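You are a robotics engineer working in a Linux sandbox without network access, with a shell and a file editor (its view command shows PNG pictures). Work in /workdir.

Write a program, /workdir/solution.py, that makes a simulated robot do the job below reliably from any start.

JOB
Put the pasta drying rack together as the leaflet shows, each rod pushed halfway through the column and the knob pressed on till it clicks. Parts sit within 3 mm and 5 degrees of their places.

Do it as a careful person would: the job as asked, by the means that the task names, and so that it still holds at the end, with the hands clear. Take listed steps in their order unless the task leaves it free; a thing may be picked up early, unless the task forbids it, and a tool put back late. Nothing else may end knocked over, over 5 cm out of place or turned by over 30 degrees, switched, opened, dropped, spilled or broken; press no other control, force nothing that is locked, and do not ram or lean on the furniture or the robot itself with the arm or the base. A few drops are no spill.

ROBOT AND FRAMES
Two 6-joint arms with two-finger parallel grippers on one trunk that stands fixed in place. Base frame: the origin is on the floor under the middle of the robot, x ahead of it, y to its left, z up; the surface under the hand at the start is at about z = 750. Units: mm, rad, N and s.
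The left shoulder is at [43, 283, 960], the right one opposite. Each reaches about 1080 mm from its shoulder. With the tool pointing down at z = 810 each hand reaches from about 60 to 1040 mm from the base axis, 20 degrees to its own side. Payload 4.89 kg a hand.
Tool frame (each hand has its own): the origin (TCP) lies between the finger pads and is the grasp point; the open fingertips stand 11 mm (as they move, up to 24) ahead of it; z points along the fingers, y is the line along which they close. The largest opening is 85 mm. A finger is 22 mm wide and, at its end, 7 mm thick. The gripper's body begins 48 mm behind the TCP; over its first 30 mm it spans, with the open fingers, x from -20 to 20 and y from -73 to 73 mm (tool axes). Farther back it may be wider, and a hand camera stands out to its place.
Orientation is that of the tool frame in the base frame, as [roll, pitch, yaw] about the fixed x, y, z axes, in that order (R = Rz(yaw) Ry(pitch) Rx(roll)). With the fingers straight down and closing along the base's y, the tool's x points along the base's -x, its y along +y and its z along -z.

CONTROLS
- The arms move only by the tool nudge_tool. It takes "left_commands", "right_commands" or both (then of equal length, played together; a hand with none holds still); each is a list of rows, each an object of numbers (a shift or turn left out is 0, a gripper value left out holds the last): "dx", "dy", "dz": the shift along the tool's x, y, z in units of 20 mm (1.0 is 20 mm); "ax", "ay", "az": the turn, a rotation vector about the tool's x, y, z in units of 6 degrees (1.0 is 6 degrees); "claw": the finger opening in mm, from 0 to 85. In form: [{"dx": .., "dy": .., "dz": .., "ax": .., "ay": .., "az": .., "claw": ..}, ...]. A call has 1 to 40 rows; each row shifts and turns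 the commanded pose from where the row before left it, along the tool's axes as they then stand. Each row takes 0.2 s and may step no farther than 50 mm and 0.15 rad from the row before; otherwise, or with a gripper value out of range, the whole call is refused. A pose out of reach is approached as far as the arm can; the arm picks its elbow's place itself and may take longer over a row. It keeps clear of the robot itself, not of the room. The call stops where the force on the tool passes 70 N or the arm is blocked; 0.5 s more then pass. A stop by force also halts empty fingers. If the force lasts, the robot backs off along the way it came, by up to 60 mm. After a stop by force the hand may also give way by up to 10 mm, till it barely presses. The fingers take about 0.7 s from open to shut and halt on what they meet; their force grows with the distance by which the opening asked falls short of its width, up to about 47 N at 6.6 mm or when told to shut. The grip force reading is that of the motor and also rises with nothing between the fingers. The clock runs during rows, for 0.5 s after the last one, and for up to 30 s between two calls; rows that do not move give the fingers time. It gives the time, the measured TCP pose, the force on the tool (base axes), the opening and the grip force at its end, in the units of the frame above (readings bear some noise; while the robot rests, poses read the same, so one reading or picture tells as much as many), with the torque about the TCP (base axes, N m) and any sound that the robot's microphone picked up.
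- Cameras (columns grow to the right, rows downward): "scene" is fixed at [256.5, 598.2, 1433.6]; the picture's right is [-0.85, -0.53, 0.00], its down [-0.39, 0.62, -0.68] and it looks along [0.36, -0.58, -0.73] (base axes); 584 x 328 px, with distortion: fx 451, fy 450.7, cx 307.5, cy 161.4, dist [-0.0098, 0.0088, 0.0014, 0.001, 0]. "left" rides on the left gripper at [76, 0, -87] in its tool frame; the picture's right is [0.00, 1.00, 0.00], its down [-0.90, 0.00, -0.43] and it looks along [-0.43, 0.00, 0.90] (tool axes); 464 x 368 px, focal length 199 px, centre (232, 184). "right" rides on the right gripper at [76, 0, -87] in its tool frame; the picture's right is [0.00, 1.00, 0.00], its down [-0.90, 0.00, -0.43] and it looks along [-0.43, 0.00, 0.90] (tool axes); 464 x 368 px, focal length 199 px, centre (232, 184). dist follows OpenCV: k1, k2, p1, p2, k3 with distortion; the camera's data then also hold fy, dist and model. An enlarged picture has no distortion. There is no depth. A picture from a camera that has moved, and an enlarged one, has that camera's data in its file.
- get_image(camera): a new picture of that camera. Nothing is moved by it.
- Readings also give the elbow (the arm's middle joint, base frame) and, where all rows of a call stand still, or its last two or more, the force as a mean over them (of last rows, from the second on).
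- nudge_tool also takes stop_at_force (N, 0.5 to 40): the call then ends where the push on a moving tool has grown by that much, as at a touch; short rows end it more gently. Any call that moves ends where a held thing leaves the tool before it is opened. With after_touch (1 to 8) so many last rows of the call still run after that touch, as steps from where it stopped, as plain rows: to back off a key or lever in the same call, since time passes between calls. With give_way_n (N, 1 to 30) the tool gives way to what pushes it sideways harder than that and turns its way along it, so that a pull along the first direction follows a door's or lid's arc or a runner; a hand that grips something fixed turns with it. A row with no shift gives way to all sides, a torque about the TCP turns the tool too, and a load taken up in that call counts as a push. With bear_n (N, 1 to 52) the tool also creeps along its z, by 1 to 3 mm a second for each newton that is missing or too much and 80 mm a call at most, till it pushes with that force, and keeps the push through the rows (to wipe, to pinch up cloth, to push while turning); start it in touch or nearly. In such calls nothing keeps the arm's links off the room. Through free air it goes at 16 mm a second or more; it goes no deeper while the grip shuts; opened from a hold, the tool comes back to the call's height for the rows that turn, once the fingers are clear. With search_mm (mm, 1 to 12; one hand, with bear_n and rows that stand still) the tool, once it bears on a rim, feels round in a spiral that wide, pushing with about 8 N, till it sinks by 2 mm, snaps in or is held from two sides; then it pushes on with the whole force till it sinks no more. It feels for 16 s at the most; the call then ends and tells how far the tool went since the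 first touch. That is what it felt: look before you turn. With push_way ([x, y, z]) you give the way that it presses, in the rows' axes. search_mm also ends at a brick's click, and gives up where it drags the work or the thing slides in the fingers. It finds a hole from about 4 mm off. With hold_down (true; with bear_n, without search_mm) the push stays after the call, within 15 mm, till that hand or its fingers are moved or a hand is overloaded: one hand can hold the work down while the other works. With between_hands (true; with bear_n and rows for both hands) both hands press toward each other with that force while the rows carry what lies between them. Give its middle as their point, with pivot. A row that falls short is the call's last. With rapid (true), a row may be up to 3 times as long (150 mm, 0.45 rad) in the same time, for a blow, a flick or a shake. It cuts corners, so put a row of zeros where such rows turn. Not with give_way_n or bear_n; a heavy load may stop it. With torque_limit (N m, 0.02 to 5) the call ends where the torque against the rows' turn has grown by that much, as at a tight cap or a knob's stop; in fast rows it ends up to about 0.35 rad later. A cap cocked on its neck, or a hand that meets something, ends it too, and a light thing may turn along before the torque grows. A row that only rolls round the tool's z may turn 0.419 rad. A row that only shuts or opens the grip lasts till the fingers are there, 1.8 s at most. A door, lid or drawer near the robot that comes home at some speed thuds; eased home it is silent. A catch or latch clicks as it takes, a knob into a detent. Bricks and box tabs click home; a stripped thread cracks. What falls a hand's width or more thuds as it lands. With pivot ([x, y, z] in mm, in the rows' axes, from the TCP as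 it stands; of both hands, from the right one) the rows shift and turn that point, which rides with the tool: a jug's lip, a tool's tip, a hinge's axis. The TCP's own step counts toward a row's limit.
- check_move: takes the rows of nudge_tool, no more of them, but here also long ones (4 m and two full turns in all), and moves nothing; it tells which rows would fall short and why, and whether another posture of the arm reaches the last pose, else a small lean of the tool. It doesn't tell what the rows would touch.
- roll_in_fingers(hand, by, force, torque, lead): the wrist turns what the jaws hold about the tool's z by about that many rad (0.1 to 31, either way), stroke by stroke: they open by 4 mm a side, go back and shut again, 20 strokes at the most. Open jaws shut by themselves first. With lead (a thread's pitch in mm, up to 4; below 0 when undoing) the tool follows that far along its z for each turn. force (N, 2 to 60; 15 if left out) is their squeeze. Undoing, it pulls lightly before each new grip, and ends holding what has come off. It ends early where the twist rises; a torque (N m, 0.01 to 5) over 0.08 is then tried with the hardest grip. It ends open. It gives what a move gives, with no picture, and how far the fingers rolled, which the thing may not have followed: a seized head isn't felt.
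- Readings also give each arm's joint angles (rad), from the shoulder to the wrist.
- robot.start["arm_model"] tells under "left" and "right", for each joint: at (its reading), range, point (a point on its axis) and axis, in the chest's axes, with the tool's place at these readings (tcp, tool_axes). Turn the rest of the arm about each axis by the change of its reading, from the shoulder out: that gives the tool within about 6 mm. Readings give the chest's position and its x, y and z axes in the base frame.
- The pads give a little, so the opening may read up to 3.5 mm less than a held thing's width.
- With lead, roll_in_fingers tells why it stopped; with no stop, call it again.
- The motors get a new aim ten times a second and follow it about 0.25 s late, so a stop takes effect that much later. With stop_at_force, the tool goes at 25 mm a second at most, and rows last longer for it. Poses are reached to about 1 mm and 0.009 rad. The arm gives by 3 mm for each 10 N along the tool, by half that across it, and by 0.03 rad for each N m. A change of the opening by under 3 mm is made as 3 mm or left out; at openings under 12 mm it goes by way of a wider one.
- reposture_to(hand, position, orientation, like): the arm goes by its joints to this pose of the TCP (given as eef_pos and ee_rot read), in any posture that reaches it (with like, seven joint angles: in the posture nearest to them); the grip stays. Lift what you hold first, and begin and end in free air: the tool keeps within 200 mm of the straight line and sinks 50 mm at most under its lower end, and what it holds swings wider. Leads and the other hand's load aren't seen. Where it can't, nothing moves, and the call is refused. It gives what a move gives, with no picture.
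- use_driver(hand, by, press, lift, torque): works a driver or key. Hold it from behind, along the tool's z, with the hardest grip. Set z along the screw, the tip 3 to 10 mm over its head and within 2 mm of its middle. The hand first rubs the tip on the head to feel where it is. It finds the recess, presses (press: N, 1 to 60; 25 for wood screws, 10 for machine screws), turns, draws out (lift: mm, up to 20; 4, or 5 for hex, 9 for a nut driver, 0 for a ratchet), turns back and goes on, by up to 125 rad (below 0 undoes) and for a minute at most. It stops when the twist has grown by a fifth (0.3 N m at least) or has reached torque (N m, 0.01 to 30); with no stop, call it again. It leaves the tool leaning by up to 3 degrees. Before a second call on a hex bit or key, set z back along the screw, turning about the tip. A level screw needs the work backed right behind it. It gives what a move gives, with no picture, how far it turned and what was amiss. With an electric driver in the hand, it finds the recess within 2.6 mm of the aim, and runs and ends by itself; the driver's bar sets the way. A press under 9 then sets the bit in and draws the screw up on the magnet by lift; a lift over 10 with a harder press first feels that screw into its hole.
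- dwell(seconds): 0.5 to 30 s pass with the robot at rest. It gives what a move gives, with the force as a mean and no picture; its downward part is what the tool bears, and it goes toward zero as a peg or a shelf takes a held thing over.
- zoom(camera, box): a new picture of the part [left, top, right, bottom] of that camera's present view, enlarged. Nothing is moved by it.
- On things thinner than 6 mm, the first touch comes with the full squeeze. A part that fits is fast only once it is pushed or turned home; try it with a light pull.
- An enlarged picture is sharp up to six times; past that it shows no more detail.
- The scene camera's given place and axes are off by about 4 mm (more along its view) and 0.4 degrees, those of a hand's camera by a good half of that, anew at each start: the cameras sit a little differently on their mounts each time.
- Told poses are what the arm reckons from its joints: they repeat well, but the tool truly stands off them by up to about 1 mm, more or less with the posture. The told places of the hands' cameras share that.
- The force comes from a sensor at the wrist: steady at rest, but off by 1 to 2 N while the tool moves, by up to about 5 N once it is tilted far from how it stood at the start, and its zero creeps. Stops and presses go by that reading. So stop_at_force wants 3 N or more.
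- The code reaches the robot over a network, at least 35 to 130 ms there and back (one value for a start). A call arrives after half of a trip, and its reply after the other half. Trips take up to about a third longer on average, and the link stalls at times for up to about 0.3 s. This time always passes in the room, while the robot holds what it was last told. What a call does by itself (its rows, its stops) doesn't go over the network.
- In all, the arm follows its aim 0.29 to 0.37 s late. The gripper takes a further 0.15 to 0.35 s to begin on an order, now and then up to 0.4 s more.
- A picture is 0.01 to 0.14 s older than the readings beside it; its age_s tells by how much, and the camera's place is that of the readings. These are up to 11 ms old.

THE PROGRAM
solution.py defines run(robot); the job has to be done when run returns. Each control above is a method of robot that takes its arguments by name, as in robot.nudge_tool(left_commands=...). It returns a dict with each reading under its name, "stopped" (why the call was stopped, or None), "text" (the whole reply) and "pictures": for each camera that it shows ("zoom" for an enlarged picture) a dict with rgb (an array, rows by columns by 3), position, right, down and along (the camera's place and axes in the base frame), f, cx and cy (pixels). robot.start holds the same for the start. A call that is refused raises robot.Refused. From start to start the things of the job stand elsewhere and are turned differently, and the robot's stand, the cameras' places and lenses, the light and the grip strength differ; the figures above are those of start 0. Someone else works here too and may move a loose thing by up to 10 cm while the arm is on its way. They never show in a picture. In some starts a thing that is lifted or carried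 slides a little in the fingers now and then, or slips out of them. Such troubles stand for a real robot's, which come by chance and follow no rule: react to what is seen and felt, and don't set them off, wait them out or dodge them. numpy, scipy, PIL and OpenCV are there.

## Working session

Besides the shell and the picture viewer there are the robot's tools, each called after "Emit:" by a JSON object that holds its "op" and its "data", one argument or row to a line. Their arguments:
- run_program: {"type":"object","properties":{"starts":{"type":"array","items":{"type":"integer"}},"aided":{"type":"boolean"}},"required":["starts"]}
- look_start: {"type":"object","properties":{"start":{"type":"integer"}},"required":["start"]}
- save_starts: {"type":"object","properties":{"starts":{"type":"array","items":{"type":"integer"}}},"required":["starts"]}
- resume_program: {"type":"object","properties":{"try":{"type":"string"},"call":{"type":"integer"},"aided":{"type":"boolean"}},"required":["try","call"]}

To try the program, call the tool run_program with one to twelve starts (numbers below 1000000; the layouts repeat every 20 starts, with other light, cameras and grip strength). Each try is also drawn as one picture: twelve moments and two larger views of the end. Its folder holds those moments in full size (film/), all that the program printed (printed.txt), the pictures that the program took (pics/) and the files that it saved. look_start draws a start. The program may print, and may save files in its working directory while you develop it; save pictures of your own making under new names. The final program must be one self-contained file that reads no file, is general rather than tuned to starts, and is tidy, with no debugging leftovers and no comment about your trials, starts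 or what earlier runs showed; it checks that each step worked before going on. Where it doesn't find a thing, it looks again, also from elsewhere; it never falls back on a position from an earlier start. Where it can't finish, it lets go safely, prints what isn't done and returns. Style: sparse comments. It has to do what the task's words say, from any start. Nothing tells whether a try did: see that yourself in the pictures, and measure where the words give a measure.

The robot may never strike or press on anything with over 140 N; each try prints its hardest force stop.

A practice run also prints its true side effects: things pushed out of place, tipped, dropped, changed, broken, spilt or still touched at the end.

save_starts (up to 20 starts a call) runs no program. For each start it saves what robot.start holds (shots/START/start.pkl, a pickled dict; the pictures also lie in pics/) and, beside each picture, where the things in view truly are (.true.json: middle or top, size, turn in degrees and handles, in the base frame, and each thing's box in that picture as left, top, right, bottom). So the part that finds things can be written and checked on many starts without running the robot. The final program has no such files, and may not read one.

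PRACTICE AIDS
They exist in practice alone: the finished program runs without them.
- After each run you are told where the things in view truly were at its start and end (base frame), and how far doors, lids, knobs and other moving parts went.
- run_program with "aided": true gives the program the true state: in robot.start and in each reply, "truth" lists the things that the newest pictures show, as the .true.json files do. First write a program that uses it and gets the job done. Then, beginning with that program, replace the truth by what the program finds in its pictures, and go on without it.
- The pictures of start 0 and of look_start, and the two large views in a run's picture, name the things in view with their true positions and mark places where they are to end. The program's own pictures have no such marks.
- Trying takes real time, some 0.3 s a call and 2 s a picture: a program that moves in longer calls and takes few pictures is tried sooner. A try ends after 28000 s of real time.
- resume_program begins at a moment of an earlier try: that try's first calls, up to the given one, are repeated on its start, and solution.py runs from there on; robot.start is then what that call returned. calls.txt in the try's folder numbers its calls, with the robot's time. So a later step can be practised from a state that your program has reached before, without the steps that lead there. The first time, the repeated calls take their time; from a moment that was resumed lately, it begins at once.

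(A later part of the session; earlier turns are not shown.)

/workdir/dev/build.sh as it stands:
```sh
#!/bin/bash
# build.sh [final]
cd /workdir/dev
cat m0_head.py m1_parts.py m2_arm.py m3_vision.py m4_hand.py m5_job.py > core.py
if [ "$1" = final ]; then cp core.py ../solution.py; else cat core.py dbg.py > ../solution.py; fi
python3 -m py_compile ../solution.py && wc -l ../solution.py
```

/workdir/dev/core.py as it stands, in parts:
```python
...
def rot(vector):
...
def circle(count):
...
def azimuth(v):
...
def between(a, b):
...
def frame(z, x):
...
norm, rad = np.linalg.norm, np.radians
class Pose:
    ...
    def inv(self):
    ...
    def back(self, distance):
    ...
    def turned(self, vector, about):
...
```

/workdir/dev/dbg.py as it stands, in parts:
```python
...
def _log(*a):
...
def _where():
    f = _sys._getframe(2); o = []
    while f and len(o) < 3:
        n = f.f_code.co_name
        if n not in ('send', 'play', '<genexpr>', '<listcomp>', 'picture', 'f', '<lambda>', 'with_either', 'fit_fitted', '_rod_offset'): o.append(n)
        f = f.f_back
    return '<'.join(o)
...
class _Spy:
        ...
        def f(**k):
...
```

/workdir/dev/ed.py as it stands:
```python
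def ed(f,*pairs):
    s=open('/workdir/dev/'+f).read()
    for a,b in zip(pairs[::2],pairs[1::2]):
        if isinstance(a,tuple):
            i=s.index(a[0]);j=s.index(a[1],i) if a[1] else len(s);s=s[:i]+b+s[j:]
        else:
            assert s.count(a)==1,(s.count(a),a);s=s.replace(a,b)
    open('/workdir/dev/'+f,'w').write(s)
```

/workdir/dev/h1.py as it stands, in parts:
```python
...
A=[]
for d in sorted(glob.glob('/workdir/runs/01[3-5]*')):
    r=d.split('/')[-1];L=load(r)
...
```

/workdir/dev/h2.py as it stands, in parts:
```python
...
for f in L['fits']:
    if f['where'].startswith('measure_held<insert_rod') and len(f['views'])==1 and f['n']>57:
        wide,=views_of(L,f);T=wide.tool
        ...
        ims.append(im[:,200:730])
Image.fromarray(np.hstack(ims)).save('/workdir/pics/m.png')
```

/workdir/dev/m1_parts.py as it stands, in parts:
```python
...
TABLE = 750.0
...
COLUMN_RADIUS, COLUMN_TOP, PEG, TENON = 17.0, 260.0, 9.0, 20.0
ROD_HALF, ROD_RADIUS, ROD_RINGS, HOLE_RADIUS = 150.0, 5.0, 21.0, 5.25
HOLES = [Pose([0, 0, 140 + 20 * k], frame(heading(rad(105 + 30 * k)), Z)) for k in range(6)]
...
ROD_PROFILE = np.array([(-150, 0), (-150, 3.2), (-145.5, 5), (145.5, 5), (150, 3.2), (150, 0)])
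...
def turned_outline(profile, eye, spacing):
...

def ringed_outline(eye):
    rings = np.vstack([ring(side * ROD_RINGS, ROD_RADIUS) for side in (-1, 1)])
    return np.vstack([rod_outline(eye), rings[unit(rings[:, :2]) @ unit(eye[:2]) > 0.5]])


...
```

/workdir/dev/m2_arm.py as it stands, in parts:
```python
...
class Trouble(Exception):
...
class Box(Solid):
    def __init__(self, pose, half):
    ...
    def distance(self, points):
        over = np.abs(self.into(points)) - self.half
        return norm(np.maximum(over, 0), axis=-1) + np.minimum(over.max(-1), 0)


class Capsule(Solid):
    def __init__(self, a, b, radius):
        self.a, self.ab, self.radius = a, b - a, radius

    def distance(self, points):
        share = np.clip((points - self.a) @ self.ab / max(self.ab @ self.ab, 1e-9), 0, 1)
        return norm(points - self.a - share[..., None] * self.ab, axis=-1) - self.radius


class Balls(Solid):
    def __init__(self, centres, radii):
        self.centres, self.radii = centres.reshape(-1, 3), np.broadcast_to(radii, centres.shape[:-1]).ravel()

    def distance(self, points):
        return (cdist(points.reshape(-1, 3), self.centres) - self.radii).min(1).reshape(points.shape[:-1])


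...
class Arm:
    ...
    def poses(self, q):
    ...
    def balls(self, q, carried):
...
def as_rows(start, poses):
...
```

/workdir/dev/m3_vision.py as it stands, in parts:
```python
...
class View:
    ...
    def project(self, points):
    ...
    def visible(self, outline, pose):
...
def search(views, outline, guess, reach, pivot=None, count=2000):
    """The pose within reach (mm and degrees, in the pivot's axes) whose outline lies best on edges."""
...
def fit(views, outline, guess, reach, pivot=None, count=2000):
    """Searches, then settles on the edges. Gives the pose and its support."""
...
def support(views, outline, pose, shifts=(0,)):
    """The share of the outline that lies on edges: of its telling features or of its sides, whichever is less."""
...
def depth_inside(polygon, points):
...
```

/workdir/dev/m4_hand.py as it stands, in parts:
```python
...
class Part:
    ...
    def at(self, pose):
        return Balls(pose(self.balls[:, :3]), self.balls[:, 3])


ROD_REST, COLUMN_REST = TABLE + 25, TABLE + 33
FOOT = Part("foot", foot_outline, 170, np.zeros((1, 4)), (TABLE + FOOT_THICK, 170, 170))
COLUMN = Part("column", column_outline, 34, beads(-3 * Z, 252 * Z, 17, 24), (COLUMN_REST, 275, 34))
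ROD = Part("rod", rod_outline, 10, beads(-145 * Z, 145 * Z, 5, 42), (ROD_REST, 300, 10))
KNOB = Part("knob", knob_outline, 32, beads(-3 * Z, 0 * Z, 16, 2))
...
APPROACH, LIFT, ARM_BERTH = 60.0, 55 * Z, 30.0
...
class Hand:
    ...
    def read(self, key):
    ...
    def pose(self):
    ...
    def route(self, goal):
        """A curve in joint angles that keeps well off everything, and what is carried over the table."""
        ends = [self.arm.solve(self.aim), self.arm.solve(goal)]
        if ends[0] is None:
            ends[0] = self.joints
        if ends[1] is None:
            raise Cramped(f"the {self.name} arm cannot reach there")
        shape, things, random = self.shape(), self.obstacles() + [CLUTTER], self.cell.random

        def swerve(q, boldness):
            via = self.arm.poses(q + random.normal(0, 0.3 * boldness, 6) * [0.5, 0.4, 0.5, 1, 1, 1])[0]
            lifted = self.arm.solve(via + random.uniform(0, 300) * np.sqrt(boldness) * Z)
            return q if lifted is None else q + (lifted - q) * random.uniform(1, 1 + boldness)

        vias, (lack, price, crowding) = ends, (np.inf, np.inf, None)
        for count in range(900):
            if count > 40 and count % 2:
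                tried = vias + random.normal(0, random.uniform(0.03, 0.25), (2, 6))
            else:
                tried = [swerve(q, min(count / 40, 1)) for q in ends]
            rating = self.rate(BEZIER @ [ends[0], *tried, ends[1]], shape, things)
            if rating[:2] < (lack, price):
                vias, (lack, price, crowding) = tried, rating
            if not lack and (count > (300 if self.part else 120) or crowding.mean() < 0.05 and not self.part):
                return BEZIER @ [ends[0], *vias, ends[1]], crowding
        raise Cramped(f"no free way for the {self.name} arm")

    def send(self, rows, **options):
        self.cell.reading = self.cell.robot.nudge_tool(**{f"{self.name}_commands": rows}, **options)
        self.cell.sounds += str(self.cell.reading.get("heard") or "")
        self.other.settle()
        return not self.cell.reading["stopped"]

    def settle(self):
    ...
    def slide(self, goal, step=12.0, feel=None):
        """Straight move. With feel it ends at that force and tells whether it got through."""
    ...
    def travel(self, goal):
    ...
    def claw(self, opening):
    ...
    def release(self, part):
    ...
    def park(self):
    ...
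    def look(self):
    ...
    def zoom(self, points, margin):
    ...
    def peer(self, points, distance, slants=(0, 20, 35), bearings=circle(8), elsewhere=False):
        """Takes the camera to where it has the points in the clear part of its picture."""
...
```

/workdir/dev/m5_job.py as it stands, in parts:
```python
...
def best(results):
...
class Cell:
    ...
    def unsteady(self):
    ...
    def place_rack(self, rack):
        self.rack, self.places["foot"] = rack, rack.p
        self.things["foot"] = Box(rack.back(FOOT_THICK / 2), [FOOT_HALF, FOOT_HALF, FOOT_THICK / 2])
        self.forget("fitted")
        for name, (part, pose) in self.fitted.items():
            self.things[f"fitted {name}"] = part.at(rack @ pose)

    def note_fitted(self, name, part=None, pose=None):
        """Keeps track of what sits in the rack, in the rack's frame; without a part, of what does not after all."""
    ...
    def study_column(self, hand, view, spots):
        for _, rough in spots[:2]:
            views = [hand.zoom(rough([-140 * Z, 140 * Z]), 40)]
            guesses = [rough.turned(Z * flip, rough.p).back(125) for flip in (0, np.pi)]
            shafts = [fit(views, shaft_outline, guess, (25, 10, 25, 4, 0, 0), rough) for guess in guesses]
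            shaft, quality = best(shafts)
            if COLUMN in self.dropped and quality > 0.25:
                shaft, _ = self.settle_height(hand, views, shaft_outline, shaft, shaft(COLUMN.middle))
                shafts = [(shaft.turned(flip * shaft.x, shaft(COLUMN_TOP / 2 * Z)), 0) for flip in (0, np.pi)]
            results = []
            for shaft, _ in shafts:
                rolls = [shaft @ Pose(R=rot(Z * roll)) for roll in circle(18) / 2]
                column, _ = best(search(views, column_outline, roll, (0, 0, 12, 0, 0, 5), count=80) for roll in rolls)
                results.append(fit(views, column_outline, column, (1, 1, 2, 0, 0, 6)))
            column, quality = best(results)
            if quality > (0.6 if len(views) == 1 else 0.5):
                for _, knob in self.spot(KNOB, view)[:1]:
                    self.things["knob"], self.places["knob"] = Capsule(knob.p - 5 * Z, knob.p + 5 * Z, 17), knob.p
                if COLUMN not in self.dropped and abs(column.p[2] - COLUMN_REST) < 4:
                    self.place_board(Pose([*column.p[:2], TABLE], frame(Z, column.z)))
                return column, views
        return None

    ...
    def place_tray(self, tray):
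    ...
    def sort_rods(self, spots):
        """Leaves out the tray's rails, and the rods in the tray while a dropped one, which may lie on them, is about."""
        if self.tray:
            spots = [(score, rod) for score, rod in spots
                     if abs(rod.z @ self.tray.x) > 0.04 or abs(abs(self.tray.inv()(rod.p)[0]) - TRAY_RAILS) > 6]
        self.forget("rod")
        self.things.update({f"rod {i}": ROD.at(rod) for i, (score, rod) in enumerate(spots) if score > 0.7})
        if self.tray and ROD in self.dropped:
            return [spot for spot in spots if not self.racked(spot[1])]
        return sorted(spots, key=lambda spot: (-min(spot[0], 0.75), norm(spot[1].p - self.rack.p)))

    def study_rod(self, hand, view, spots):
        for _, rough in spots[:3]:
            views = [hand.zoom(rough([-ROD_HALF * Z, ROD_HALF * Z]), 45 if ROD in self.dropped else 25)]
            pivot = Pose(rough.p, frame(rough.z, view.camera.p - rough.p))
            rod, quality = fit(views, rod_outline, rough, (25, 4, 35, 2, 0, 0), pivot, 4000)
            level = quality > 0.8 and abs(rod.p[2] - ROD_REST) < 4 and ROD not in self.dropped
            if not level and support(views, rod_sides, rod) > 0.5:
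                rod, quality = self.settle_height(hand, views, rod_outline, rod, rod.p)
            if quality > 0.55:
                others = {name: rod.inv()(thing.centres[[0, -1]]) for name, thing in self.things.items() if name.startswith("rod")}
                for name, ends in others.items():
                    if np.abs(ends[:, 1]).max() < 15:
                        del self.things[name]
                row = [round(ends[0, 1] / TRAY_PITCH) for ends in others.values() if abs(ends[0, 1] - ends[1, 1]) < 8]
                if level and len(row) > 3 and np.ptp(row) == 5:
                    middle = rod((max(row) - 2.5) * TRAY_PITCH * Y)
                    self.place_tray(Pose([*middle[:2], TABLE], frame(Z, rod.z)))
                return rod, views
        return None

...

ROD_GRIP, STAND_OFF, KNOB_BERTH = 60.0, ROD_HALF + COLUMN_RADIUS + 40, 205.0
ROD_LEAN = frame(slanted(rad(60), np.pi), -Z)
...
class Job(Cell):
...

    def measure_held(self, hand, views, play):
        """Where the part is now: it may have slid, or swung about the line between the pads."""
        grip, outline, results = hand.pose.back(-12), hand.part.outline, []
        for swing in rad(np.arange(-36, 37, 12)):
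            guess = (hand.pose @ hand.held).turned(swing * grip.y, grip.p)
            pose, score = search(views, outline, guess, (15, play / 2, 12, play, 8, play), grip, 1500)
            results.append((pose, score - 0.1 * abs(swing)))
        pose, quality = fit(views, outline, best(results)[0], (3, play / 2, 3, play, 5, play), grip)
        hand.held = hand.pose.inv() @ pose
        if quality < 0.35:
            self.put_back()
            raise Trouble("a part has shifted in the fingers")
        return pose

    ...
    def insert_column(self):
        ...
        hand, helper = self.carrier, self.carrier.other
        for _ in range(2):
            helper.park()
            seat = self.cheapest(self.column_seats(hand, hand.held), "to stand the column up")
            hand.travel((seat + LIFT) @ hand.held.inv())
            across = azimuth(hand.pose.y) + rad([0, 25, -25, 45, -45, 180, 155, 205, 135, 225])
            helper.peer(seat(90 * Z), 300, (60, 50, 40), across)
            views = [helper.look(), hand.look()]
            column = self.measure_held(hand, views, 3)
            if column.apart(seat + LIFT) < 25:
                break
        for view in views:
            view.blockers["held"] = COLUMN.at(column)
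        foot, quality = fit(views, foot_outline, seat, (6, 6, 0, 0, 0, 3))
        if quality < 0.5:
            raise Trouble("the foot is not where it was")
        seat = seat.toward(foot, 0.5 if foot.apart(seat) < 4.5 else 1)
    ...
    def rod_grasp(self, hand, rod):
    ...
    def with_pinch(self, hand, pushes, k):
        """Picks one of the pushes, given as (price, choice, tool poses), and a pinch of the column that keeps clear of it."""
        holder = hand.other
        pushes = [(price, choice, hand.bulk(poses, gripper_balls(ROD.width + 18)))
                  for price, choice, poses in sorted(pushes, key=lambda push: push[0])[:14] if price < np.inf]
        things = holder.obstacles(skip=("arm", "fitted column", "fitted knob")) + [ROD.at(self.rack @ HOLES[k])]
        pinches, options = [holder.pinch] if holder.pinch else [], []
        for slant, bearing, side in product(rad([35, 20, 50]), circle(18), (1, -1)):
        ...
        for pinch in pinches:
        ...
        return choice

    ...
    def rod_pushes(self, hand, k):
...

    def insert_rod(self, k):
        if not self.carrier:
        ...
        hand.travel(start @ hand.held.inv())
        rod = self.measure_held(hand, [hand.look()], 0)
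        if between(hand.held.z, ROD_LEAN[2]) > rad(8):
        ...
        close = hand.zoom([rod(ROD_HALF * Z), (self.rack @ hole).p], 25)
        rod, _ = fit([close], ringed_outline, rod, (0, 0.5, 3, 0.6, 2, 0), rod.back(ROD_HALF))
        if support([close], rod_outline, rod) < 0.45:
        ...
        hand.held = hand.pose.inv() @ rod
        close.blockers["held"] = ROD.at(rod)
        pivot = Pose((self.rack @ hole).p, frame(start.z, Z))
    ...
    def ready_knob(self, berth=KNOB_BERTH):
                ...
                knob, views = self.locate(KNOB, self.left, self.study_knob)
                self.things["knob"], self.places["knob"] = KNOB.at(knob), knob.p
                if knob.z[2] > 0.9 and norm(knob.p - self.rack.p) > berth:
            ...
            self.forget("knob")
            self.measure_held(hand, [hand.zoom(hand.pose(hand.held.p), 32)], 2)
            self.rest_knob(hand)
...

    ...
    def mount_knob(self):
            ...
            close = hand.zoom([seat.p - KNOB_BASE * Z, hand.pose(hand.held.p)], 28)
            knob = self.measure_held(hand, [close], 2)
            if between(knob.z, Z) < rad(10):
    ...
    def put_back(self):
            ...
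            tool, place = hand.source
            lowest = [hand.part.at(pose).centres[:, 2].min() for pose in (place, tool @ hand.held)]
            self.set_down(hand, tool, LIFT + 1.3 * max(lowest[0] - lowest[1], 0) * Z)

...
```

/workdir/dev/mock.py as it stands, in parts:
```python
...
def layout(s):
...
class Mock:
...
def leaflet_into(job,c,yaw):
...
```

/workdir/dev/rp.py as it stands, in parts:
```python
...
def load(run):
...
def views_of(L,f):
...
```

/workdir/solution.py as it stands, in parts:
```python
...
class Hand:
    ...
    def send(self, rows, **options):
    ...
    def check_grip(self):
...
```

```bash
cd /workdir/dev && python3 - <<'E'
from ed import ed
ed('m5_job.py','ROD_GRIP, STAND_OFF, KNOB_BERTH = 60.0,','ROD_GRIPS, STAND_OFF, KNOB_BERTH = (60, 80, 100, 120, 135),')
ed('m4_hand.py','''        self.other.settle()
''','''        if self.cell.reading["stopped"]:
            self.other.settle()
''')
E
./build.sh; cat > h3.py <<'E'
from rp import *
from multiprocessing import Pool
class H: pass
class J:
    def put_back(s): pass
def one(a):
    run,i=a;L=load(run);f=L['fits'][i];V=views_of(L,f);h=H();h.pose=V[-1].tool
    h.part={'rod':ROD,'kno':KNOB,'col':COLUMN}[f['outline'][:3]];h.held=h.pose.inv()@Pose(*f['guess'])
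    if h.part is ROD: h.held=Pose(h.held.p*[1,0,1],frame(h.held.z*[1,0,1],-Z))
    t=time.process_time()
    try: Job.measure_held(J(),h,V,{ROD:0,KNOB:2,COLUMN:3}[h.part]);e=''
    except Trouble: e='TROUBLE'
    P=h.pose@h.held;old=Pose(*f['got']);q=support(V,h.part.outline,P,np.zeros((len(V),2)))
    d,a=norm(P.p-old.p),np.degrees(between(P.z,old.z))
    if h.part is not ROD or d>2 or a>1 or q<.5: return '%s %d %s old %.2f new %.2f d %.1f a %.1f %s %.1fs'%(run,f['n'],h.part.name,f['q'],q,d,a,e,time.process_time()-t)
A=[]
for d in sorted(glob.glob('/workdir/runs/01[3-5]*')):
    r=d.split('/')[-1];L=load(r)
    A+=[(r,i) for i,f in enumerate(L['fits']) if f['where'].startswith('measure_held') and not (len(f['views'])==2 and 'rod' in f['outline'])]
with Pool() as P:
    for r in P.map(one,A):
        if r: print(r)
E
cat > p2.py <<'E'
from mock import *
from multiprocessing import Pool
EDGE=[365,365,425,318,370,470,315,470,420,465,425,420,372,360,470,420,370,355,465,362]
def one(a):
    s,seed=a
    rg=np.random.default_rng(seed*100+s)
    L=layout(s);m=Mock(s);job=Job(m);f=L['pasta rack foot'][0];lf=L.get('pasta rack leaflet',[dict(centre=[f['centre'][0]+290,f['centre'][1]],yaw=-90)])[0]
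    leaflet_into(job,lf['centre'],rad(lf['yaw']+90));e=EDGE[s]
    job.table=cv2.convexHull(np.float32([(e,-620),(e,680),(e+850,680),(e+850,-620)]))[:,0].astype(float)
    b=L['rod board'][0];job.place_tray(Pose([*b['centre'][:2],TABLE],rot(Z*rad(b['yaw']+90))))
    job.rack=Pose([*f['centre'][:2],774.],rot(Z*(rad(f['yaw'])+(seed%2)*np.pi/2)));job.note_fitted('column',COLUMN,Pose())
    def steady(holder,pinch):
        job.unsteady();holder.claw(50);holder.travel((job.rack@pinch).back(60));holder.slide(job.rack@pinch);holder.pinch=pinch
    job.steady=steady;h=job.right;o='';t=time.process_time();h.park()
    rods=sorted([job.tray@Pose([0,y,25],frame(X,Z)) for y in range(-100,101,40)],key=lambda r:norm(r.p-job.rack.p))
    for k in range(6):
        try:
            st='look';h.peer(job.tray.p+25*Z,420);st='grasp';g=job.rod_grasp(h,rods[k]);h.claw(28);h.travel(g.back(60));h.slide(g);h.claw(10);h.slide(g+LIFT)
            held=g.inv()@rods[k];h.part=ROD;h.held=Pose(held.p,frame(held.z*-np.sign(held.z[0]),-Z))
            st='push';hole=job.with_pinch(h,job.rod_pushes(h,k),k);st='carry'
            goal=(job.rack@hole).back(STAND_OFF)@h.held.inv();path,cr=h.route(goal)
            c=np.array([P(h.held.p) for P in h.arm.poses(path)]);d=depth_inside(job.table,c)
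            o+=' [%3d %3d/%3d z%d b%d]'%(np.degrees(azimuth(-(job.rack@hole).z))%360,d[-1],d.min(),c[:,2].max()-c[-1,2],h.held.inv()(12*Z)[2]*-1+.5)
            h.travel(goal);h.slide(job.rack@hole@h.held.inv());job.note_fitted(f'rod {k+1}',ROD,HOLES[k]);h.release(ROD)
            st='inspect';hl=job.rack@HOLES[k];h.peer(hl([-21*Z,21*Z]),330,(55,45,35),azimuth(hl.z)+rad([70,90,110,250,270,290]))
        except Trouble as e: o+=' FAIL(%s %s)'%(st,e);h.part=None;job.note_fitted(f'rod {k+1}',ROD,HOLES[k])
    return '%2d %d %s %.0fs rows %d'%(s,seed,o,time.process_time()-t,m.rows)
with Pool() as P:
    for r in P.map(one,[(s,0) for s in range(20)]): print(r)
E
nproc; python3 h3.py; time python3 p2.py
```

```text
1859 ../solution.py
2
013_start0 9 column old 0.58 new 0.63 d 0.3 a 0.1  0.8s
013_start0 34 rod old 0.85 new 0.45 d 5.0 a 4.4  0.3s
013_start0 52 knob old 0.86 new 0.84 d 0.1 a 0.1  0.2s
013_start16 9 column old 0.83 new 0.79 d 0.0 a 0.0  0.7s
013_start16 14 knob old 0.95 new 0.93 d 0.0 a 0.1  0.2s
013_start16 17 knob old 0.77 new 0.79 d 0.1 a 0.1  0.2s
013_start16 34 rod old 0.71 new 0.53 d 9.1 a 3.6  0.4s
013_start16 58 knob old 0.91 new 0.90 d 0.1 a 0.1  0.2s
014_start4 9 column old 0.69 new 0.70 d 0.2 a 0.0  0.8s
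014_start4 126 knob old 0.90 new 0.90 d 0.2 a 0.1  0.2s
015_start41 9 column old 0.67 new 0.72 d 0.0 a 0.0  0.7s
015_start42 9 column old 0.43 new 0.37 d 0.2 a 0.0  0.7s
015_start42 44 rod old 0.83 new 0.81 d 2.5 a 1.0  0.3s
015_start42 58 knob old 0.96 new 0.97 d 0.1 a 0.2  0.2s
015_start43 9 column old 0.67 new 0.54 d 0.1 a 0.0  0.8s
015_start43 31 rod old 0.53 new 0.82 d 3.5 a 1.4  0.3s
015_start43 65 knob old 0.90 new 0.90 d 0.0 a 0.0  0.2s
015_start45 9 column old 0.86 new 0.85 d 0.0 a 0.0  0.7s
015_start45 58 rod old 0.39 new 0.61 d 58.0 a 22.0  0.3s
015_start45 59 rod old 0.41 new 0.27 d 17.0 a 7.7 TROUBLE 0.3s
015_start45 60 rod old 0.37 new 0.35 d 8.3 a 0.8 TROUBLE 0.3s
015_start45 64 rod old 0.46 new 0.31 d 8.3 a 1.9 TROUBLE 0.3s
015_start47 9 column old 0.71 new 0.74 d 0.1 a 0.0  0.7s
015_start47 14 knob old 0.97 new 0.97 d 0.0 a 0.0  0.3s
015_start47 17 knob old 0.81 new 0.82 d 0.0 a 0.0  0.2s
015_start47 20 knob old 0.78 new 0.78 d 0.1 a 0.1  0.2s
015_start47 25 rod old 0.70 new 0.78 d 2.6 a 1.1  0.3s
015_start47 39 rod old 0.80 new 0.85 d 2.4 a 0.9  0.3s
015_start47 47 rod old 0.62 new 0.58 d 5.8 a 5.2  0.3s
015_start47 48 rod old 0.72 new 0.39 d 2.7 a 1.3  0.3s
015_start47 71 knob old 0.73 new 0.89 d 2.9 a 4.3  0.2s
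015_start50 9 column old 0.75 new 0.70 d 0.2 a 0.0  0.8s
015_start50 14 knob old 0.84 new 0.79 d 0.6 a 1.5  0.2s
015_start50 19 rod old 0.65 new 0.67 d 3.2 a 1.3  0.3s
015_start50 33 rod old 0.47 new 0.47 d 0.1 a 0.0  0.3s
015_start50 61 rod old 0.65 new 0.46 d 1.7 a 0.8  0.3s
015_start50 65 rod old 0.69 new 0.57 d 2.3 a 0.8  0.3s
015_start50 72 rod old 0.51 new 0.50 d 0.3 a 0.1  0.3s
015_start50 79 knob old 0.81 new 0.81 d 0.1 a 0.1  0.2s
015_start58 9 column old 0.66 new 0.66 d 0.1 a 0.1  0.6s
015_start59 9 column old 0.72 new 0.74 d 0.2 a 0.1  0.8s
015_start59 14 knob old 0.98 new 0.98 d 0.0 a 0.0  0.3s
015_start59 17 knob old 0.80 new 0.80 d 0.0 a 0.0  0.2s
015_start59 20 knob old 0.70 new 0.71 d 0.8 a 1.5  0.2s
015_start59 23 knob old 0.95 new 1.00 d 0.2 a 0.4  0.2s
015_start59 35 rod old 0.50 new 0.61 d 3.9 a 1.0  0.3s
015_start59 36 rod old 0.70 new 0.47 d 7.2 a 3.8  0.3s
 0 0  [271 272/210 z0 b61] [301 375/210 z5 b61] [150  87/ 87 z0 b61] [181  62/ 62 z3 b61] [210  91/ 91 z0 b61] [241 168/168 z0 b61] 39s rows 879
 1 0  [196  -3/ -3 z0 b61] [226  51/ 51 z0 b61] [255 144/144 z0 b61] [286 252/225 z0 b61] [316 343/234 z0 b61] [166  -5/-14 z41 b61] 44s rows 968
 2 0  [163  75/ 75 z0 b61] [192  71/ 71 z3 b61] [222 121/121 z0 b61] [253 212/186 z1 b61] [283 319/146 z0 b61] [313 400/106 z0 b61] 39s rows 883
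 3 0  [183 -55/-55 z0 b61] [213 -20/-20 z0 b61] [244  60/ 60 z0 b61] [274 165/165 z0 b61] [304 266/223 z0 b61] [334 337/214 z0 b61] 39s rows 1023
 4 0  [260 158/158 z1 b61] [290 264/254 z0 b61] [320 352/255 z0 b61] [170  -9/ -9 z0 b61] [199   0/  0 z2 b61] [230  60/ 60 z1 b61] 41s rows 900
 5 0  [259 137/136 z0 b61] [289 244/241 z0 b61] [319 333/248 z6 b61] [169 -26/-26 z5 b61] [198 -18/-18 z2 b61] [229  41/ 41 z1 b61] 39s rows 921
 6 0  [282 347/245 z0 b61] [131 165/165 z0 b61] [161 107/107 z0 b61] [192 101/101 z0 b61] [221 150/149 z0 b61] [252 240/239 z5 b61] 41s rows 857
 7 0  [245  72/ 72 z0 b61] [275 178/178 z1 b61] [305 278/230 z0 b61] [155 -27/-27 z0 b61] [184 -46/-46 z2 b61] [215  -9/ -9 z0 b61] 43s rows 968
 8 0  [241 192/192 z2 b61] [271 296/296 z0 b61] [301 399/317 z0 b61] [151 111/110 z18 b61] [181  86/ 86 z0 b61] [211 115/115 z0 b61] 38s rows 902
 9 0  [215  64/ 64 z0 b61] [244 146/146 z0 b61] [275 252/237 z0 b61] [305 352/220 z0 b61] [154  46/ 46 z0 b61] [185  27/ 27 z0 b61] 41s rows 881
10 0  [178  89/ 89 z0 b61] [208 113/113 z0 b61] [238 186/183 z2 b61] [268 288/184 z0 b61] [298 393/185 z0 b61] [148 120/108 z0 b61] 44s rows 881
11 0  [137 164/151 z0 b61] [167 114/114 z0 b61] [196 118/117 z0 b61] [227 174/174 z0 b61] [257 269/229 z0 b61] [287 376/189 z0 b61] 42s rows 931
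12 0  [264 274/210 z0 b61] [294 361/208 z0 b61] [143 128/125 z0 b61] [174  90/ 90 z0 b61] [203 106/106 z0 b61] [234 174/174 z0 b61] 37s rows 895
13 0  [248 128/128 z2 b61] [278 234/234 z6 b136] [308 333/236 z0 b61] [158  14/ 14 z28 b61] [188   1/  1 z14 b61] [218  42/ 42 z0 b61] 40s rows 877
14 0  [162   3/  3 z0 b61] [191  -2/ -2 z0 b61] [221  46/ 46 z0 b61] [252 136/135 z0 b61] [282 243/202 z0 b61] [312 338/164 z0 b61] 45s rows 905
15 0  [262 257/255 z0 b61] [292 363/303 z0 b61] [141 122/122 z12 b61] [172  81/ 81 z0 b61] [201  94/ 94 z6 b61] [232 158/158 z0 b61] 40s rows 896
16 0  [264 165/164 z0 b61] [294 271/209 z2 b61] [324 354/203 z0 b61] [174 -18/-18 z0 b61] [203  -2/ -2 z6 b61] [234  65/ 65 z0 b61] 41s rows 891
17 0  [182   4/  4 z0 b61] [212  35/ 35 z0 b61] [241 113/113 z0 b61] [272 218/203 z0 b61] [302 320/199 z0 b61] [332 393/188 z0 b61] 41s rows 921
18 0  [212 131/131 z0 b61] [243 211/210 z0 b61] [273 315/252 z0 b61] [303 417/251 z0 b61] [153 120/120 z15 b61] [183  98/ 98 z0 b61] 42s rows 982
19 0  [313 341/161 z0 b62] [163   2/  2 z0 b62] [192  -1/ -1 z8 b61] [223  48/ 48 z0 b61] [252 139/139 z0 b61] [283 246/123 z0 b61] 41s rows 1007
real	7m29.400s
user	13m8.036s
sys	0m30.477s
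```

```bash
cd /workdir/dev && python3 - <<'E'
from ed import ed
ed('m5_job.py',
('        for swing in rad(np.arange(-36, 37, 12)):','        hand.held = hand.pose.inv() @ pose\n        if quality < 0.35'),
'''        for swing, slide, turn in [(0, 3, 2)] + [(swing, 15, 8) for swing in range(-36, 37, 12)]:
            guess = (hand.pose @ hand.held).turned(rad(swing) * grip.y, grip.p)
            pose, _ = search(views, outline, guess, (slide, play / 2, slide, play, turn, play), grip, 1500)
            pose, quality = fit(views, outline, pose, (3, play / 2, 3, play, 2 + play, play), grip, 300)
            results.append((pose, quality - 0.002 * abs(swing) - 0.003 * slide))
        pose, quality = best(results)
''',
'        if quality < 0.35:\n            self.put_back()','        if quality < 0.3:\n            self.put_back()',
'(0, 0.5, 3, 0.6, 2, 0), rod.back(ROD_HALF))','(0, 0.5, 3, 0.6, 4, 0), rod.back(ROD_HALF), 4000)',
'ROD_HALF + COLUMN_RADIUS + 40','ROD_HALF + COLUMN_RADIUS + 30',
'self.things[f"fitted {name}"] = part.at(rack @ pose)','self.things[f"fitted {name}"] = part.solid(rack @ pose)',
'{f"rod {i}": ROD.at(rod) for','{f"rod {i}": ROD.solid(rod) for',
'thing.centres[[0, -1]]','thing.ends',
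'[ROD.at(self.rack @ HOLES[k])]','[ROD.solid(self.rack @ HOLES[k])]',
'= KNOB.at(knob), knob.p','= KNOB.solid(knob), knob.p',
'hand.part.at(pose).centres[:, 2].min()','hand.part.solid(pose).ends[:, 2].min()',
'Capsule(knob.p - 5 * Z, knob.p + 5 * Z, 17)','Capsule(knob([-5 * Z, 5 * Z]), 17)',
)
ed('m2_arm.py',('    def __init__(self, a, b, radius):','\n\nclass Balls'),'''    def __init__(self, ends, radius):
        self.ends, self.radius = ends, radius

    def distance(self, points):
        points, way = points - self.ends[0], self.ends[1] - self.ends[0]
        aside = points - np.clip(points @ way / (way @ way), 0, 1)[..., None] * way
        return np.sqrt(aside ** 2 @ np.ones(3)) - self.radius
''')
ed('m4_hand.py','''self.balls[:, 3])


ROD_REST''','''self.balls[:, 3])

    def solid(self, pose):
        return Capsule(pose(self.balls[[0, -1], :3]), self.balls[0, 3])


ROD_REST''','count > (300 if self.part else 120)','count > (240 if self.part else 90)')
E
./build.sh; python3 h3.py | awk '$9>2 || $11>2 || $7<0.5'; cat > p3.py <<'E'
import cProfile,pstats
exec(open('p2.py').read().split('with Pool')[0])
cProfile.run('print(one((1,0)))','/tmp/prof');pstats.Stats('/tmp/prof').sort_stats('cumtime').print_stats(14)
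E
python3 p3.py | cut -c1-150
```

```text
1864 ../solution.py
013_start0 34 rod old 0.85 new 0.43 d 11.6 a 9.6  0.5s
013_start16 34 rod old 0.71 new 0.68 d 4.4 a 1.9  0.6s
015_start42 44 rod old 0.83 new 0.81 d 2.6 a 1.0  0.6s
015_start43 31 rod old 0.53 new 0.80 d 2.9 a 1.2  0.5s
015_start45 58 rod old 0.39 new 0.41 d 10.2 a 7.6  0.6s
015_start45 59 rod old 0.41 new 0.39 d 29.2 a 2.6  0.5s
015_start45 60 rod old 0.37 new 0.36 d 1.8 a 0.3  0.6s
015_start45 64 rod old 0.46 new 0.31 d 7.5 a 1.8  0.6s
015_start47 20 knob old 0.78 new 0.76 d 1.4 a 7.4  0.4s
015_start47 25 rod old 0.70 new 0.78 d 2.6 a 1.2  0.5s
015_start47 39 rod old 0.80 new 0.85 d 2.4 a 0.9  0.5s
015_start47 47 rod old 0.62 new 0.59 d 7.0 a 2.5  0.5s
015_start47 48 rod old 0.72 new 0.56 d 12.1 a 5.5  0.6s
015_start47 71 knob old 0.73 new 0.92 d 2.9 a 4.2  0.4s
015_start50 33 rod old 0.47 new 0.60 d 3.3 a 0.1  0.5s
015_start50 61 rod old 0.65 new 0.53 d 2.9 a 1.0  0.6s
015_start50 65 rod old 0.69 new 0.56 d 2.3 a 0.8  0.6s
015_start59 17 knob old 0.80 new 0.88 d 0.4 a 2.1  0.4s
015_start59 35 rod old 0.50 new 0.66 d 3.4 a 1.2  0.5s
 1 0  [196   5/  5 z0 b61] [226  58/ 58 z0 b61] [255 147/147 z0 b61] [286 249/225 z0 b61] [316 336/234 z0 b61] [166   3/  3 z19 b61] 26s rows 968
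Thu Dec 31 15:30:15 2026    /tmp/prof

         10405504 function calls (10404160 primitive calls) in 25.775 seconds

   Ordered by: cumulative time
   List reduced from 306 to 14 due to restriction <14>

   ncalls  tottime  percall  cumtime  percall filename:lineno(function)
        1    0.000    0.000   25.775   25.775 {built-in method builtins.exec}
        1    0.000    0.000   25.775   25.775 <string>:1(<module>)
        1    0.004    0.004   25.775   25.775 <string>:4(one)
       34    0.052    0.002   22.054    0.649 <string>:815(route)
     3178    0.158    0.000   20.218    0.006 <string>:802(rate)
     5435    1.523    0.000   20.181    0.004 <string>:783(gaps)
       28    0.007    0.000   11.864    0.424 <string>:874(travel)
   375127   10.013    0.000   10.013    0.000 {method 'reduce' of 'numpy.ufunc' objects}
    59699    1.366    0.000    9.422    0.000 <string>:244(distance)
    66703    0.029    0.000    4.775    0.000 {method 'max' of 'numpy.ndarray' objects}
    13265    0.753    0.000    4.493    0.000 <string>:295(forward)
     8777    0.347    0.000    3.276    0.000 <string>:263(distance)
```

```bash
cd /workdir/dev && sed -i 's/(slide, play \/ 2, slide/(slide, 1.2, slide/; s/(3, play \/ 2, 3, play/(3, 0.6, 3, play/' m5_job.py && python3 - <<'E'
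from ed import ed
ed('m2_arm.py',('        over = np.abs(self.into(points))','\n\nclass Capsule'),
'''        over = np.moveaxis(np.abs(self.into(points)) - self.half, -1, 0).copy()
        return norm(np.maximum(over, 0), axis=0) + np.minimum(over.max(0), 0)
''')
E
./build.sh; python3 h3.py | awk '$9>2 || $11>2 || $7<0.5'; python3 p3.py | cut -c1-150 | head -1
cat > tD.py <<'E'


# test hook: let go of parts in mid-carry
_D = dict(rng=None, left=None)
_play = Hand.play
def _play2(self, poses, **options):
    if _D['rng'] is None:
        _D['rng'] = np.random.default_rng(int(self.plain['rgb'].sum()) + SEED); _D['left'] = dict(DROPS)
    caller = _sys._getframe(1)
    if self.part and caller.f_code.co_name == 'travel' and len(poses) > 12 and _D['left'][self.part.name][0] > 0:
        n, p = _D['left'][self.part.name]
        if _D['rng'].random() < p:
            _D['left'][self.part.name] = n - 1, p
            i = int(_D['rng'].integers(1, min(len(poses), 38)))
            rows = as_rows(self.aim, poses[:i + 2]); rows[i - 1]['claw'] = self.part.width + 8
            self.send(rows); self.aim = poses[len(rows) - 1]; self.send([{'claw': 0}, {}, {}])
            _log('  TROUBLE-HOOK dropped', self.part.name, self.pose(self.held(self.part.middle)), 'depth', int(depth_inside(self.cell.table, self.pose(self.held(self.part.middle)))))
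            self.check_grip()
    return _play(self, poses, **options)
Hand.play = _play2
E
sed -i "s/'<lambda>', 'with_either',/'<lambda>', 'with_either', '_play2',/" dbg.py
./build.sh; (printf '\nSEED, DROPS = 0, dict(column=(1, .3), rod=(2, .35), knob=(1, .8))\n'; cat tD.py) >> ../solution.py
```

```text
1864 ../solution.py
013_start0 34 rod old 0.85 new 0.53 d 12.4 a 5.6  0.5s
013_start16 34 rod old 0.71 new 0.67 d 4.6 a 2.0  0.7s
015_start42 9 column old 0.43 new 0.41 d 0.2 a 0.0  1.2s
015_start42 44 rod old 0.83 new 0.84 d 2.5 a 1.1  0.6s
015_start43 31 rod old 0.53 new 0.90 d 5.2 a 2.3  0.6s
015_start45 58 rod old 0.39 new 0.44 d 11.4 a 8.3  0.6s
015_start45 59 rod old 0.41 new 0.52 d 40.5 a 23.3  0.5s
015_start45 60 rod old 0.37 new 0.29 d 0.9 a 0.3 TROUBLE 0.6s
015_start45 64 rod old 0.46 new 0.28 d 5.9 a 10.1 TROUBLE 0.6s
015_start47 25 rod old 0.70 new 0.78 d 2.5 a 1.2  0.5s
015_start47 39 rod old 0.80 new 0.82 d 2.1 a 1.0  0.6s
015_start47 47 rod old 0.62 new 0.60 d 6.8 a 2.7  0.6s
015_start47 48 rod old 0.72 new 0.57 d 11.3 a 5.2  0.6s
015_start47 71 knob old 0.73 new 0.91 d 2.8 a 4.1  0.4s
015_start50 33 rod old 0.47 new 0.60 d 3.3 a 0.1  0.6s
015_start50 61 rod old 0.65 new 0.53 d 3.0 a 0.9  0.6s
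015_start50 65 rod old 0.69 new 0.58 d 2.3 a 0.8  0.6s
015_start50 72 rod old 0.51 new 0.57 d 17.0 a 7.5  0.6s
015_start59 35 rod old 0.50 new 0.60 d 4.7 a 2.2  0.6s
 1 0  [196   5/  5 z0 b61] [226  58/ 58 z0 b61] [255 147/147 z0 b61] [286 249/225 z0 b61] [316 336/234 z0 b61] [166   3/  3 z19 b61] 22s rows 968
1864 ../solution.py
```

```bash
cd /workdir/dev && cat > h4.py <<'E'
from rp import *
from PIL import Image
class H: pass
class J:
    def put_back(s): pass
ims=[]
for run,n in (('013_start0',34),('015_start47',47),('015_start47',48),('015_start50',72),('013_start16',34)):
    L=load(run);f=[f for f in L['fits'] if f['n']==n][0];V=views_of(L,f);h=H();h.pose=V[-1].tool;h.part=ROD;h.held=h.pose.inv()@Pose(*f['guess'])
    g=h.held=Pose(h.held.p*[1,0,1],frame(h.held.z*[1,0,1],-Z))
    Job.measure_held(J(),h,V,0);w=V[0];old=h.pose.inv()@Pose(*f['got'])
    print(run,n,*[(P.p.round(1).tolist(),round(np.degrees(np.arcsin(P.z[2])),1)) for P in (g,old,h.held)])
    im=cv2.resize(w.rgb.astype(np.uint8),None,fx=3,fy=3)
    for P,c in ((old,(255,0,0)),(h.held,(0,80,255))):
        P=h.pose@P
        for u in w.project(P(w.visible(rod_outline,P)[:,:3]))*3+1: cv2.circle(im,(int(round(u[0])),int(round(u[1]))),1,c,-1)
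    ims.append(im[100:1000,540:860])
Image.fromarray(np.hstack(ims)).save('/workdir/pics/m.png')
E
python3 h4.py
```

```text
013_start0 34 ([-51.2, -0.0, 42.9], np.float64(30.0)) ([-50.4, -0.5, 41.8], np.float64(28.2)) ([-43.4, 0.6, 52.1], np.float64(33.8))
015_start47 47 ([-51.5, 0.0, 42.3], np.float64(30.0)) ([-48.6, -1.0, 47.0], np.float64(32.3)) ([-52.1, 0.1, 41.2], np.float64(29.7))
015_start47 48 ([-48.6, -0.0, 47.0], np.float64(32.3)) ([-50.0, -1.3, 44.8], np.float64(31.3)) ([-42.9, 0.0, 53.4], np.float64(36.5))
015_start50 72 ([-52.4, 0.0, 43.0], np.float64(29.9)) ([-53.4, 0.2, 40.8], np.float64(28.9)) ([-43.2, -0.1, 54.5], np.float64(36.4))
013_start16 34 ([-52.3, 0.0, 46.0], np.float64(30.0)) ([-52.5, -1.2, 45.7], np.float64(30.0)) ([-50.1, 0.0, 49.4], np.float64(31.9))
```

View /workdir/pics/m.png

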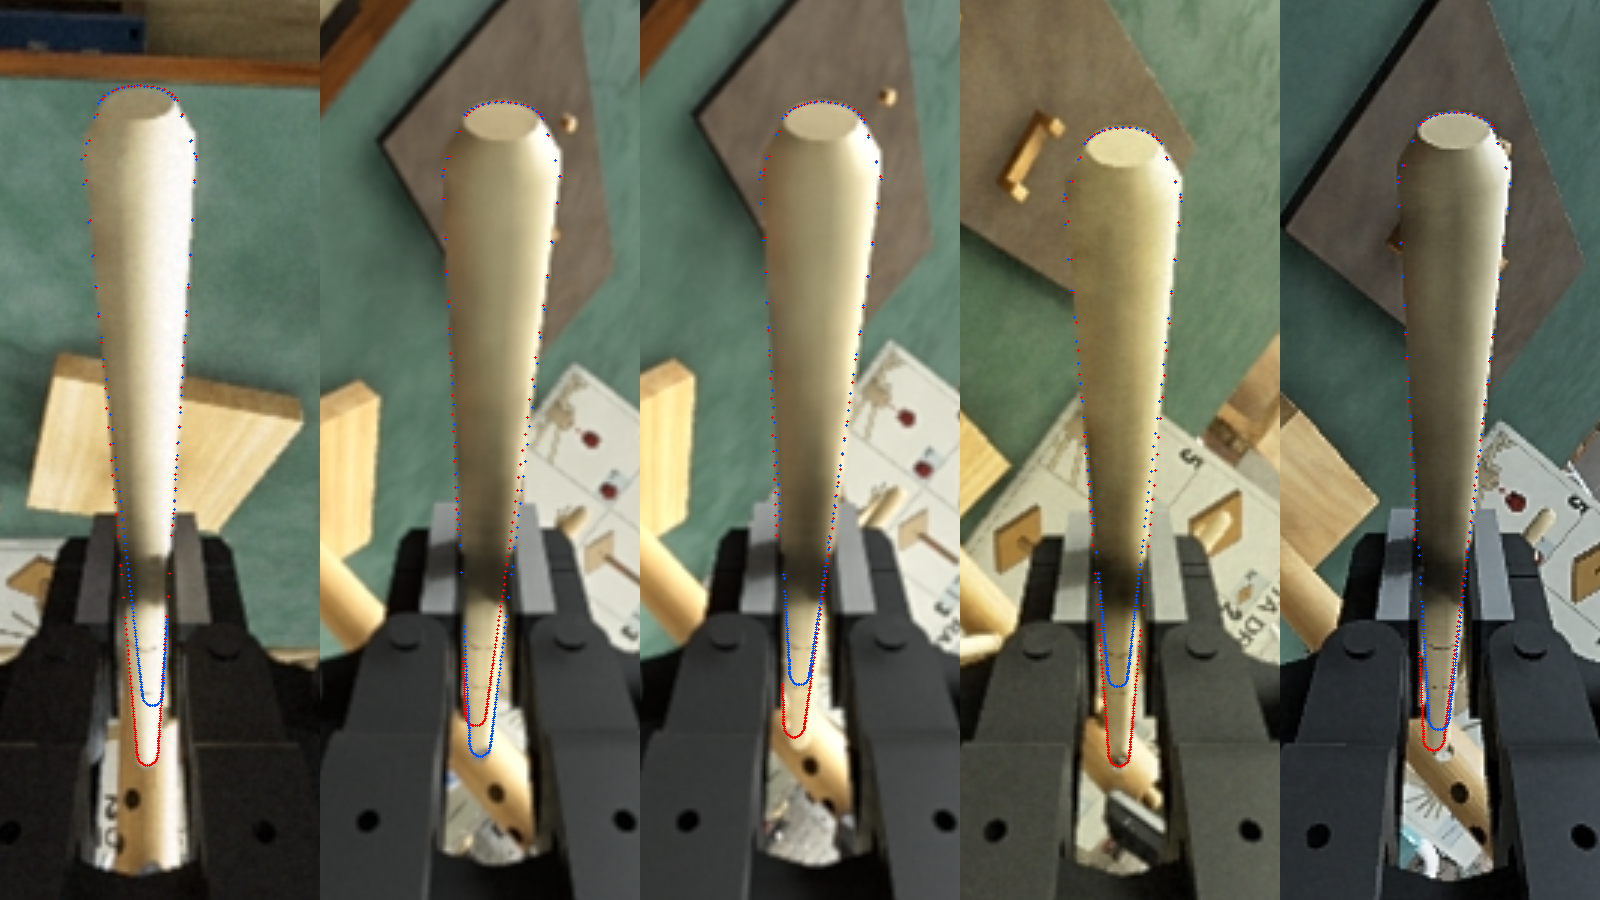

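```bash
cd /workdir/dev && python3 - <<'E'
from ed import ed
ed('m1_parts.py','def ringed_outline(eye):','''def rod_tail(eye):
    outline = turned_outline(ROD_PROFILE, eye, 2.0)
    return outline[outline[:, 2] < -60]


def ringed_outline(eye):''')
ed('m5_job.py',
'def measure_held(self, hand, views, play):','def measure_held(self, hand, views, outline, play):',
'grip, outline, results = hand.pose.back(-12), hand.part.outline, []','grip, results = hand.pose.back(-12), []',
'self.measure_held(hand, views, 3)','self.measure_held(hand, views, column_outline, 3)',
'32)], 2)','32)], knob_outline, 2)','[close], 2)','[close], knob_outline, 2)',
'if quality < 0.3:\n            self.put_back()','if quality < (0.5 if hand.part is ROD else 0.3):\n            self.put_back()',
('        rod = self.measure_held(hand, [hand.look()], 0)','        close.blockers["held"] = ROD.at(rod)'),
'''        close = hand.zoom([start(ROD_HALF * Z), (self.rack @ hole).p], 25)
        rod = self.measure_rod(hand, close)
''',
'    def insert_rod(self, k):','''    def measure_rod(self, hand, close):
        """The held rod's tail shows best in the plain picture, its tip in the enlarged one."""
        rod = self.measure_held(hand, [hand.look()], rod_tail, 0)
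        tail = rod.back(ROD_HALF)
        rod, _ = best(search([close], ringed_outline, rod.turned(pitch * tail.y, tail.p), (0, 0.5, 3, 0.6, 1.5, 0), tail, 800)
                      for pitch in rad([0, 2, -2, 4, -4, 6, -6]))
        rod, _ = fit([close], ringed_outline, rod, (0, 0.5, 2, 0.3, 0.5, 0), tail, 300)
        hand.held = hand.pose.inv() @ rod
        if support([close], rod_outline, rod) < 0.45 or between(hand.held.z, ROD_LEAN[2]) > rad(8):
            self.put_back()
            raise Trouble("the rod has swung in the fingers")
        return rod

    def insert_rod(self, k):''')
E
./build.sh; cat > h5.py <<'E'
from rp import *
from multiprocessing import Pool
class H: pass
class J(Job):
    def __init__(s): pass
    def put_back(s): pass
def one(a):
    run,i=a;L=load(run);f0=L['fits'][i-1];f=L['fits'][i];wide,close=views_of(L,f);h=H();h.pose=wide.tool;h.look=lambda:wide;h.part=ROD
    h.held=Pose([-52,0,42],frame(ROD_LEAN[2],-Z))
    try: J().measure_rod(h,close);e=''
    except Trouble: e='TROUBLE'
    P=h.pose@h.held;old=Pose(*f['got']);qt,qc=support([wide],rod_tail,P),support([close],rod_outline,P);d=old.inv()(P(150*Z))-150*Z
    if norm(d[:2])>.8 or abs(d[2])>2.5 or qt<.7 or qc<.65 or e: return '%s %d tail %.2f close %.2f pitch %.1f %s %s'%(run,f['n'],qt,qc,np.degrees(np.arcsin(h.held.z[2])),d,e)
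A=[]
for d in sorted(glob.glob('/workdir/runs/01[3-5]*')):
    r=d.split('/')[-1];L=load(r)
    A+=[(r,i) for i,f in enumerate(L['fits']) if f['where'].startswith('measure_held<insert_rod') and len(f['views'])==2]
with Pool() as P:
    for r in P.map(one,A):
        if r: print(r)
E
python3 h5.py
```

```text
1872 ../solution.py
014_start4 19 tail 0.09 close 0.94 pitch 29.9 [ 0.06  0.01 -0.59] 
014_start4 31 tail 0.17 close 0.99 pitch 30.2 [-0.06  0.01  0.79] 
014_start4 43 tail 0.22 close 1.00 pitch 29.8 [ 0.16  0.   -1.4 ] 
014_start4 85 tail 0.22 close 0.88 pitch 29.8 [ 0.11 -0.03 -1.26] 
015_start41 17 tail 0.04 close 1.00 pitch 31.2 [-0.14  0.01 -3.73] 
015_start41 31 tail 0.17 close 0.82 pitch 30.1 [ 0.17  0.02 -1.76] 
015_start41 38 tail 0.17 close 1.00 pitch 31.3 [-0.17  0.04  1.96] 
015_start41 46 tail 0.13 close 0.99 pitch 30.7 [-0.65  0.01  2.11] 
015_start42 17 tail 0.17 close 1.00 pitch 30.2 [ 0.08 -0.01 -1.46] 
015_start42 24 tail 0.22 close 1.00 pitch 30.3 [ 0.14 -0.02 -1.27] 
015_start42 31 tail 0.22 close 1.00 pitch 30.3 [-0.15  0.01 -0.76] 
015_start42 38 tail 0.00 close 0.65 pitch 30.0 [ 0.2   0.03 -2.77] 
015_start42 45 tail 0.17 close 0.76 pitch 29.9 [-0.02  0.02 -0.49] 
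015_start42 52 tail 0.13 close 0.96 pitch 30.2 [ 0.06 -0.01 -0.52] 
015_start43 17 tail 0.35 close 1.00 pitch 30.2 [ 0.28 -0.02 -2.42] 
015_start43 24 tail 0.13 close 1.00 pitch 29.8 [ 0.23  0.   -1.85] 
015_start43 44 tail 0.30 close 0.82 pitch 30.2 [ 0.03  0.03 -0.31] 
015_start43 59 tail 0.13 close 1.00 pitch 30.5 [ 0.24  0.01 -2.48] 
015_start45 17 tail 0.48 close 0.59 pitch 29.3 [ 0.07  0.01 -0.51] 
015_start45 27 tail 0.30 close 0.97 pitch 29.7 [ 0.11  0.   -0.69] 
015_start45 34 tail 0.17 close 0.88 pitch 29.4 [ 0.12  0.02 -1.19] 
015_start45 41 tail 0.17 close 1.00 pitch 29.8 [-0.21 -0.01  1.71] 
015_start45 52 tail 0.39 close 1.00 pitch 29.8 [-0.05 -0.01  0.51] 
015_start45 61 tail 0.56 close 0.53 pitch 40.2 [-0.19  0.4   3.75] TROUBLE
015_start45 65 tail 1.00 close 0.00 pitch 57.2 [-94.9   -0.47  -1.23] TROUBLE
015_start47 33 tail 0.48 close 0.76 pitch 30.6 [-0.11 -0.01 -1.97] 
015_start47 40 tail 0.22 close 0.82 pitch 29.9 [-0.21  0.01 -0.68] 
015_start47 49 tail 0.74 close 0.43 pitch 39.7 [-46.61  -0.98  -4.96] TROUBLE
015_start47 57 tail 0.61 close 1.00 pitch 30.2 [ 0.03 -0.01 -0.01] 
015_start47 65 tail 0.65 close 0.94 pitch 32.9 [-0.02  0.    0.72] 
015_start50 20 tail 0.57 close 1.00 pitch 30.1 [ 0.04 -0.04 -0.37] 
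015_start50 34 tail 0.61 close 0.71 pitch 30.4 [ 0.35  0.   -2.93] 
015_start50 44 tail 0.70 close 0.65 pitch 30.0 [-0.01  0.01  0.18] 
015_start50 62 tail 0.13 close 0.53 pitch 30.3 [-5.76 -1.73 -0.57] 
015_start50 66 tail 0.09 close 0.93 pitch 30.3 [-1.15 -3.91 -0.24] 
015_start50 73 tail 0.04 close 0.80 pitch 30.4 [-0.34  0.   -3.05] 
015_start59 38 tail 0.04 close 0.97 pitch 30.2 [ 0.27 -0.02 -2.36] 
015_start59 53 tail 0.22 close 1.00 pitch 29.9 [ 0.11 -0.   -0.7 ] 
015_start59 60 tail 0.26 close 0.59 pitch 30.1 [-0.11  0.   -0.93] 
015_start59 67 tail 0.17 close 0.82 pitch 29.9 [ 0.06  0.01 -0.14] 
```

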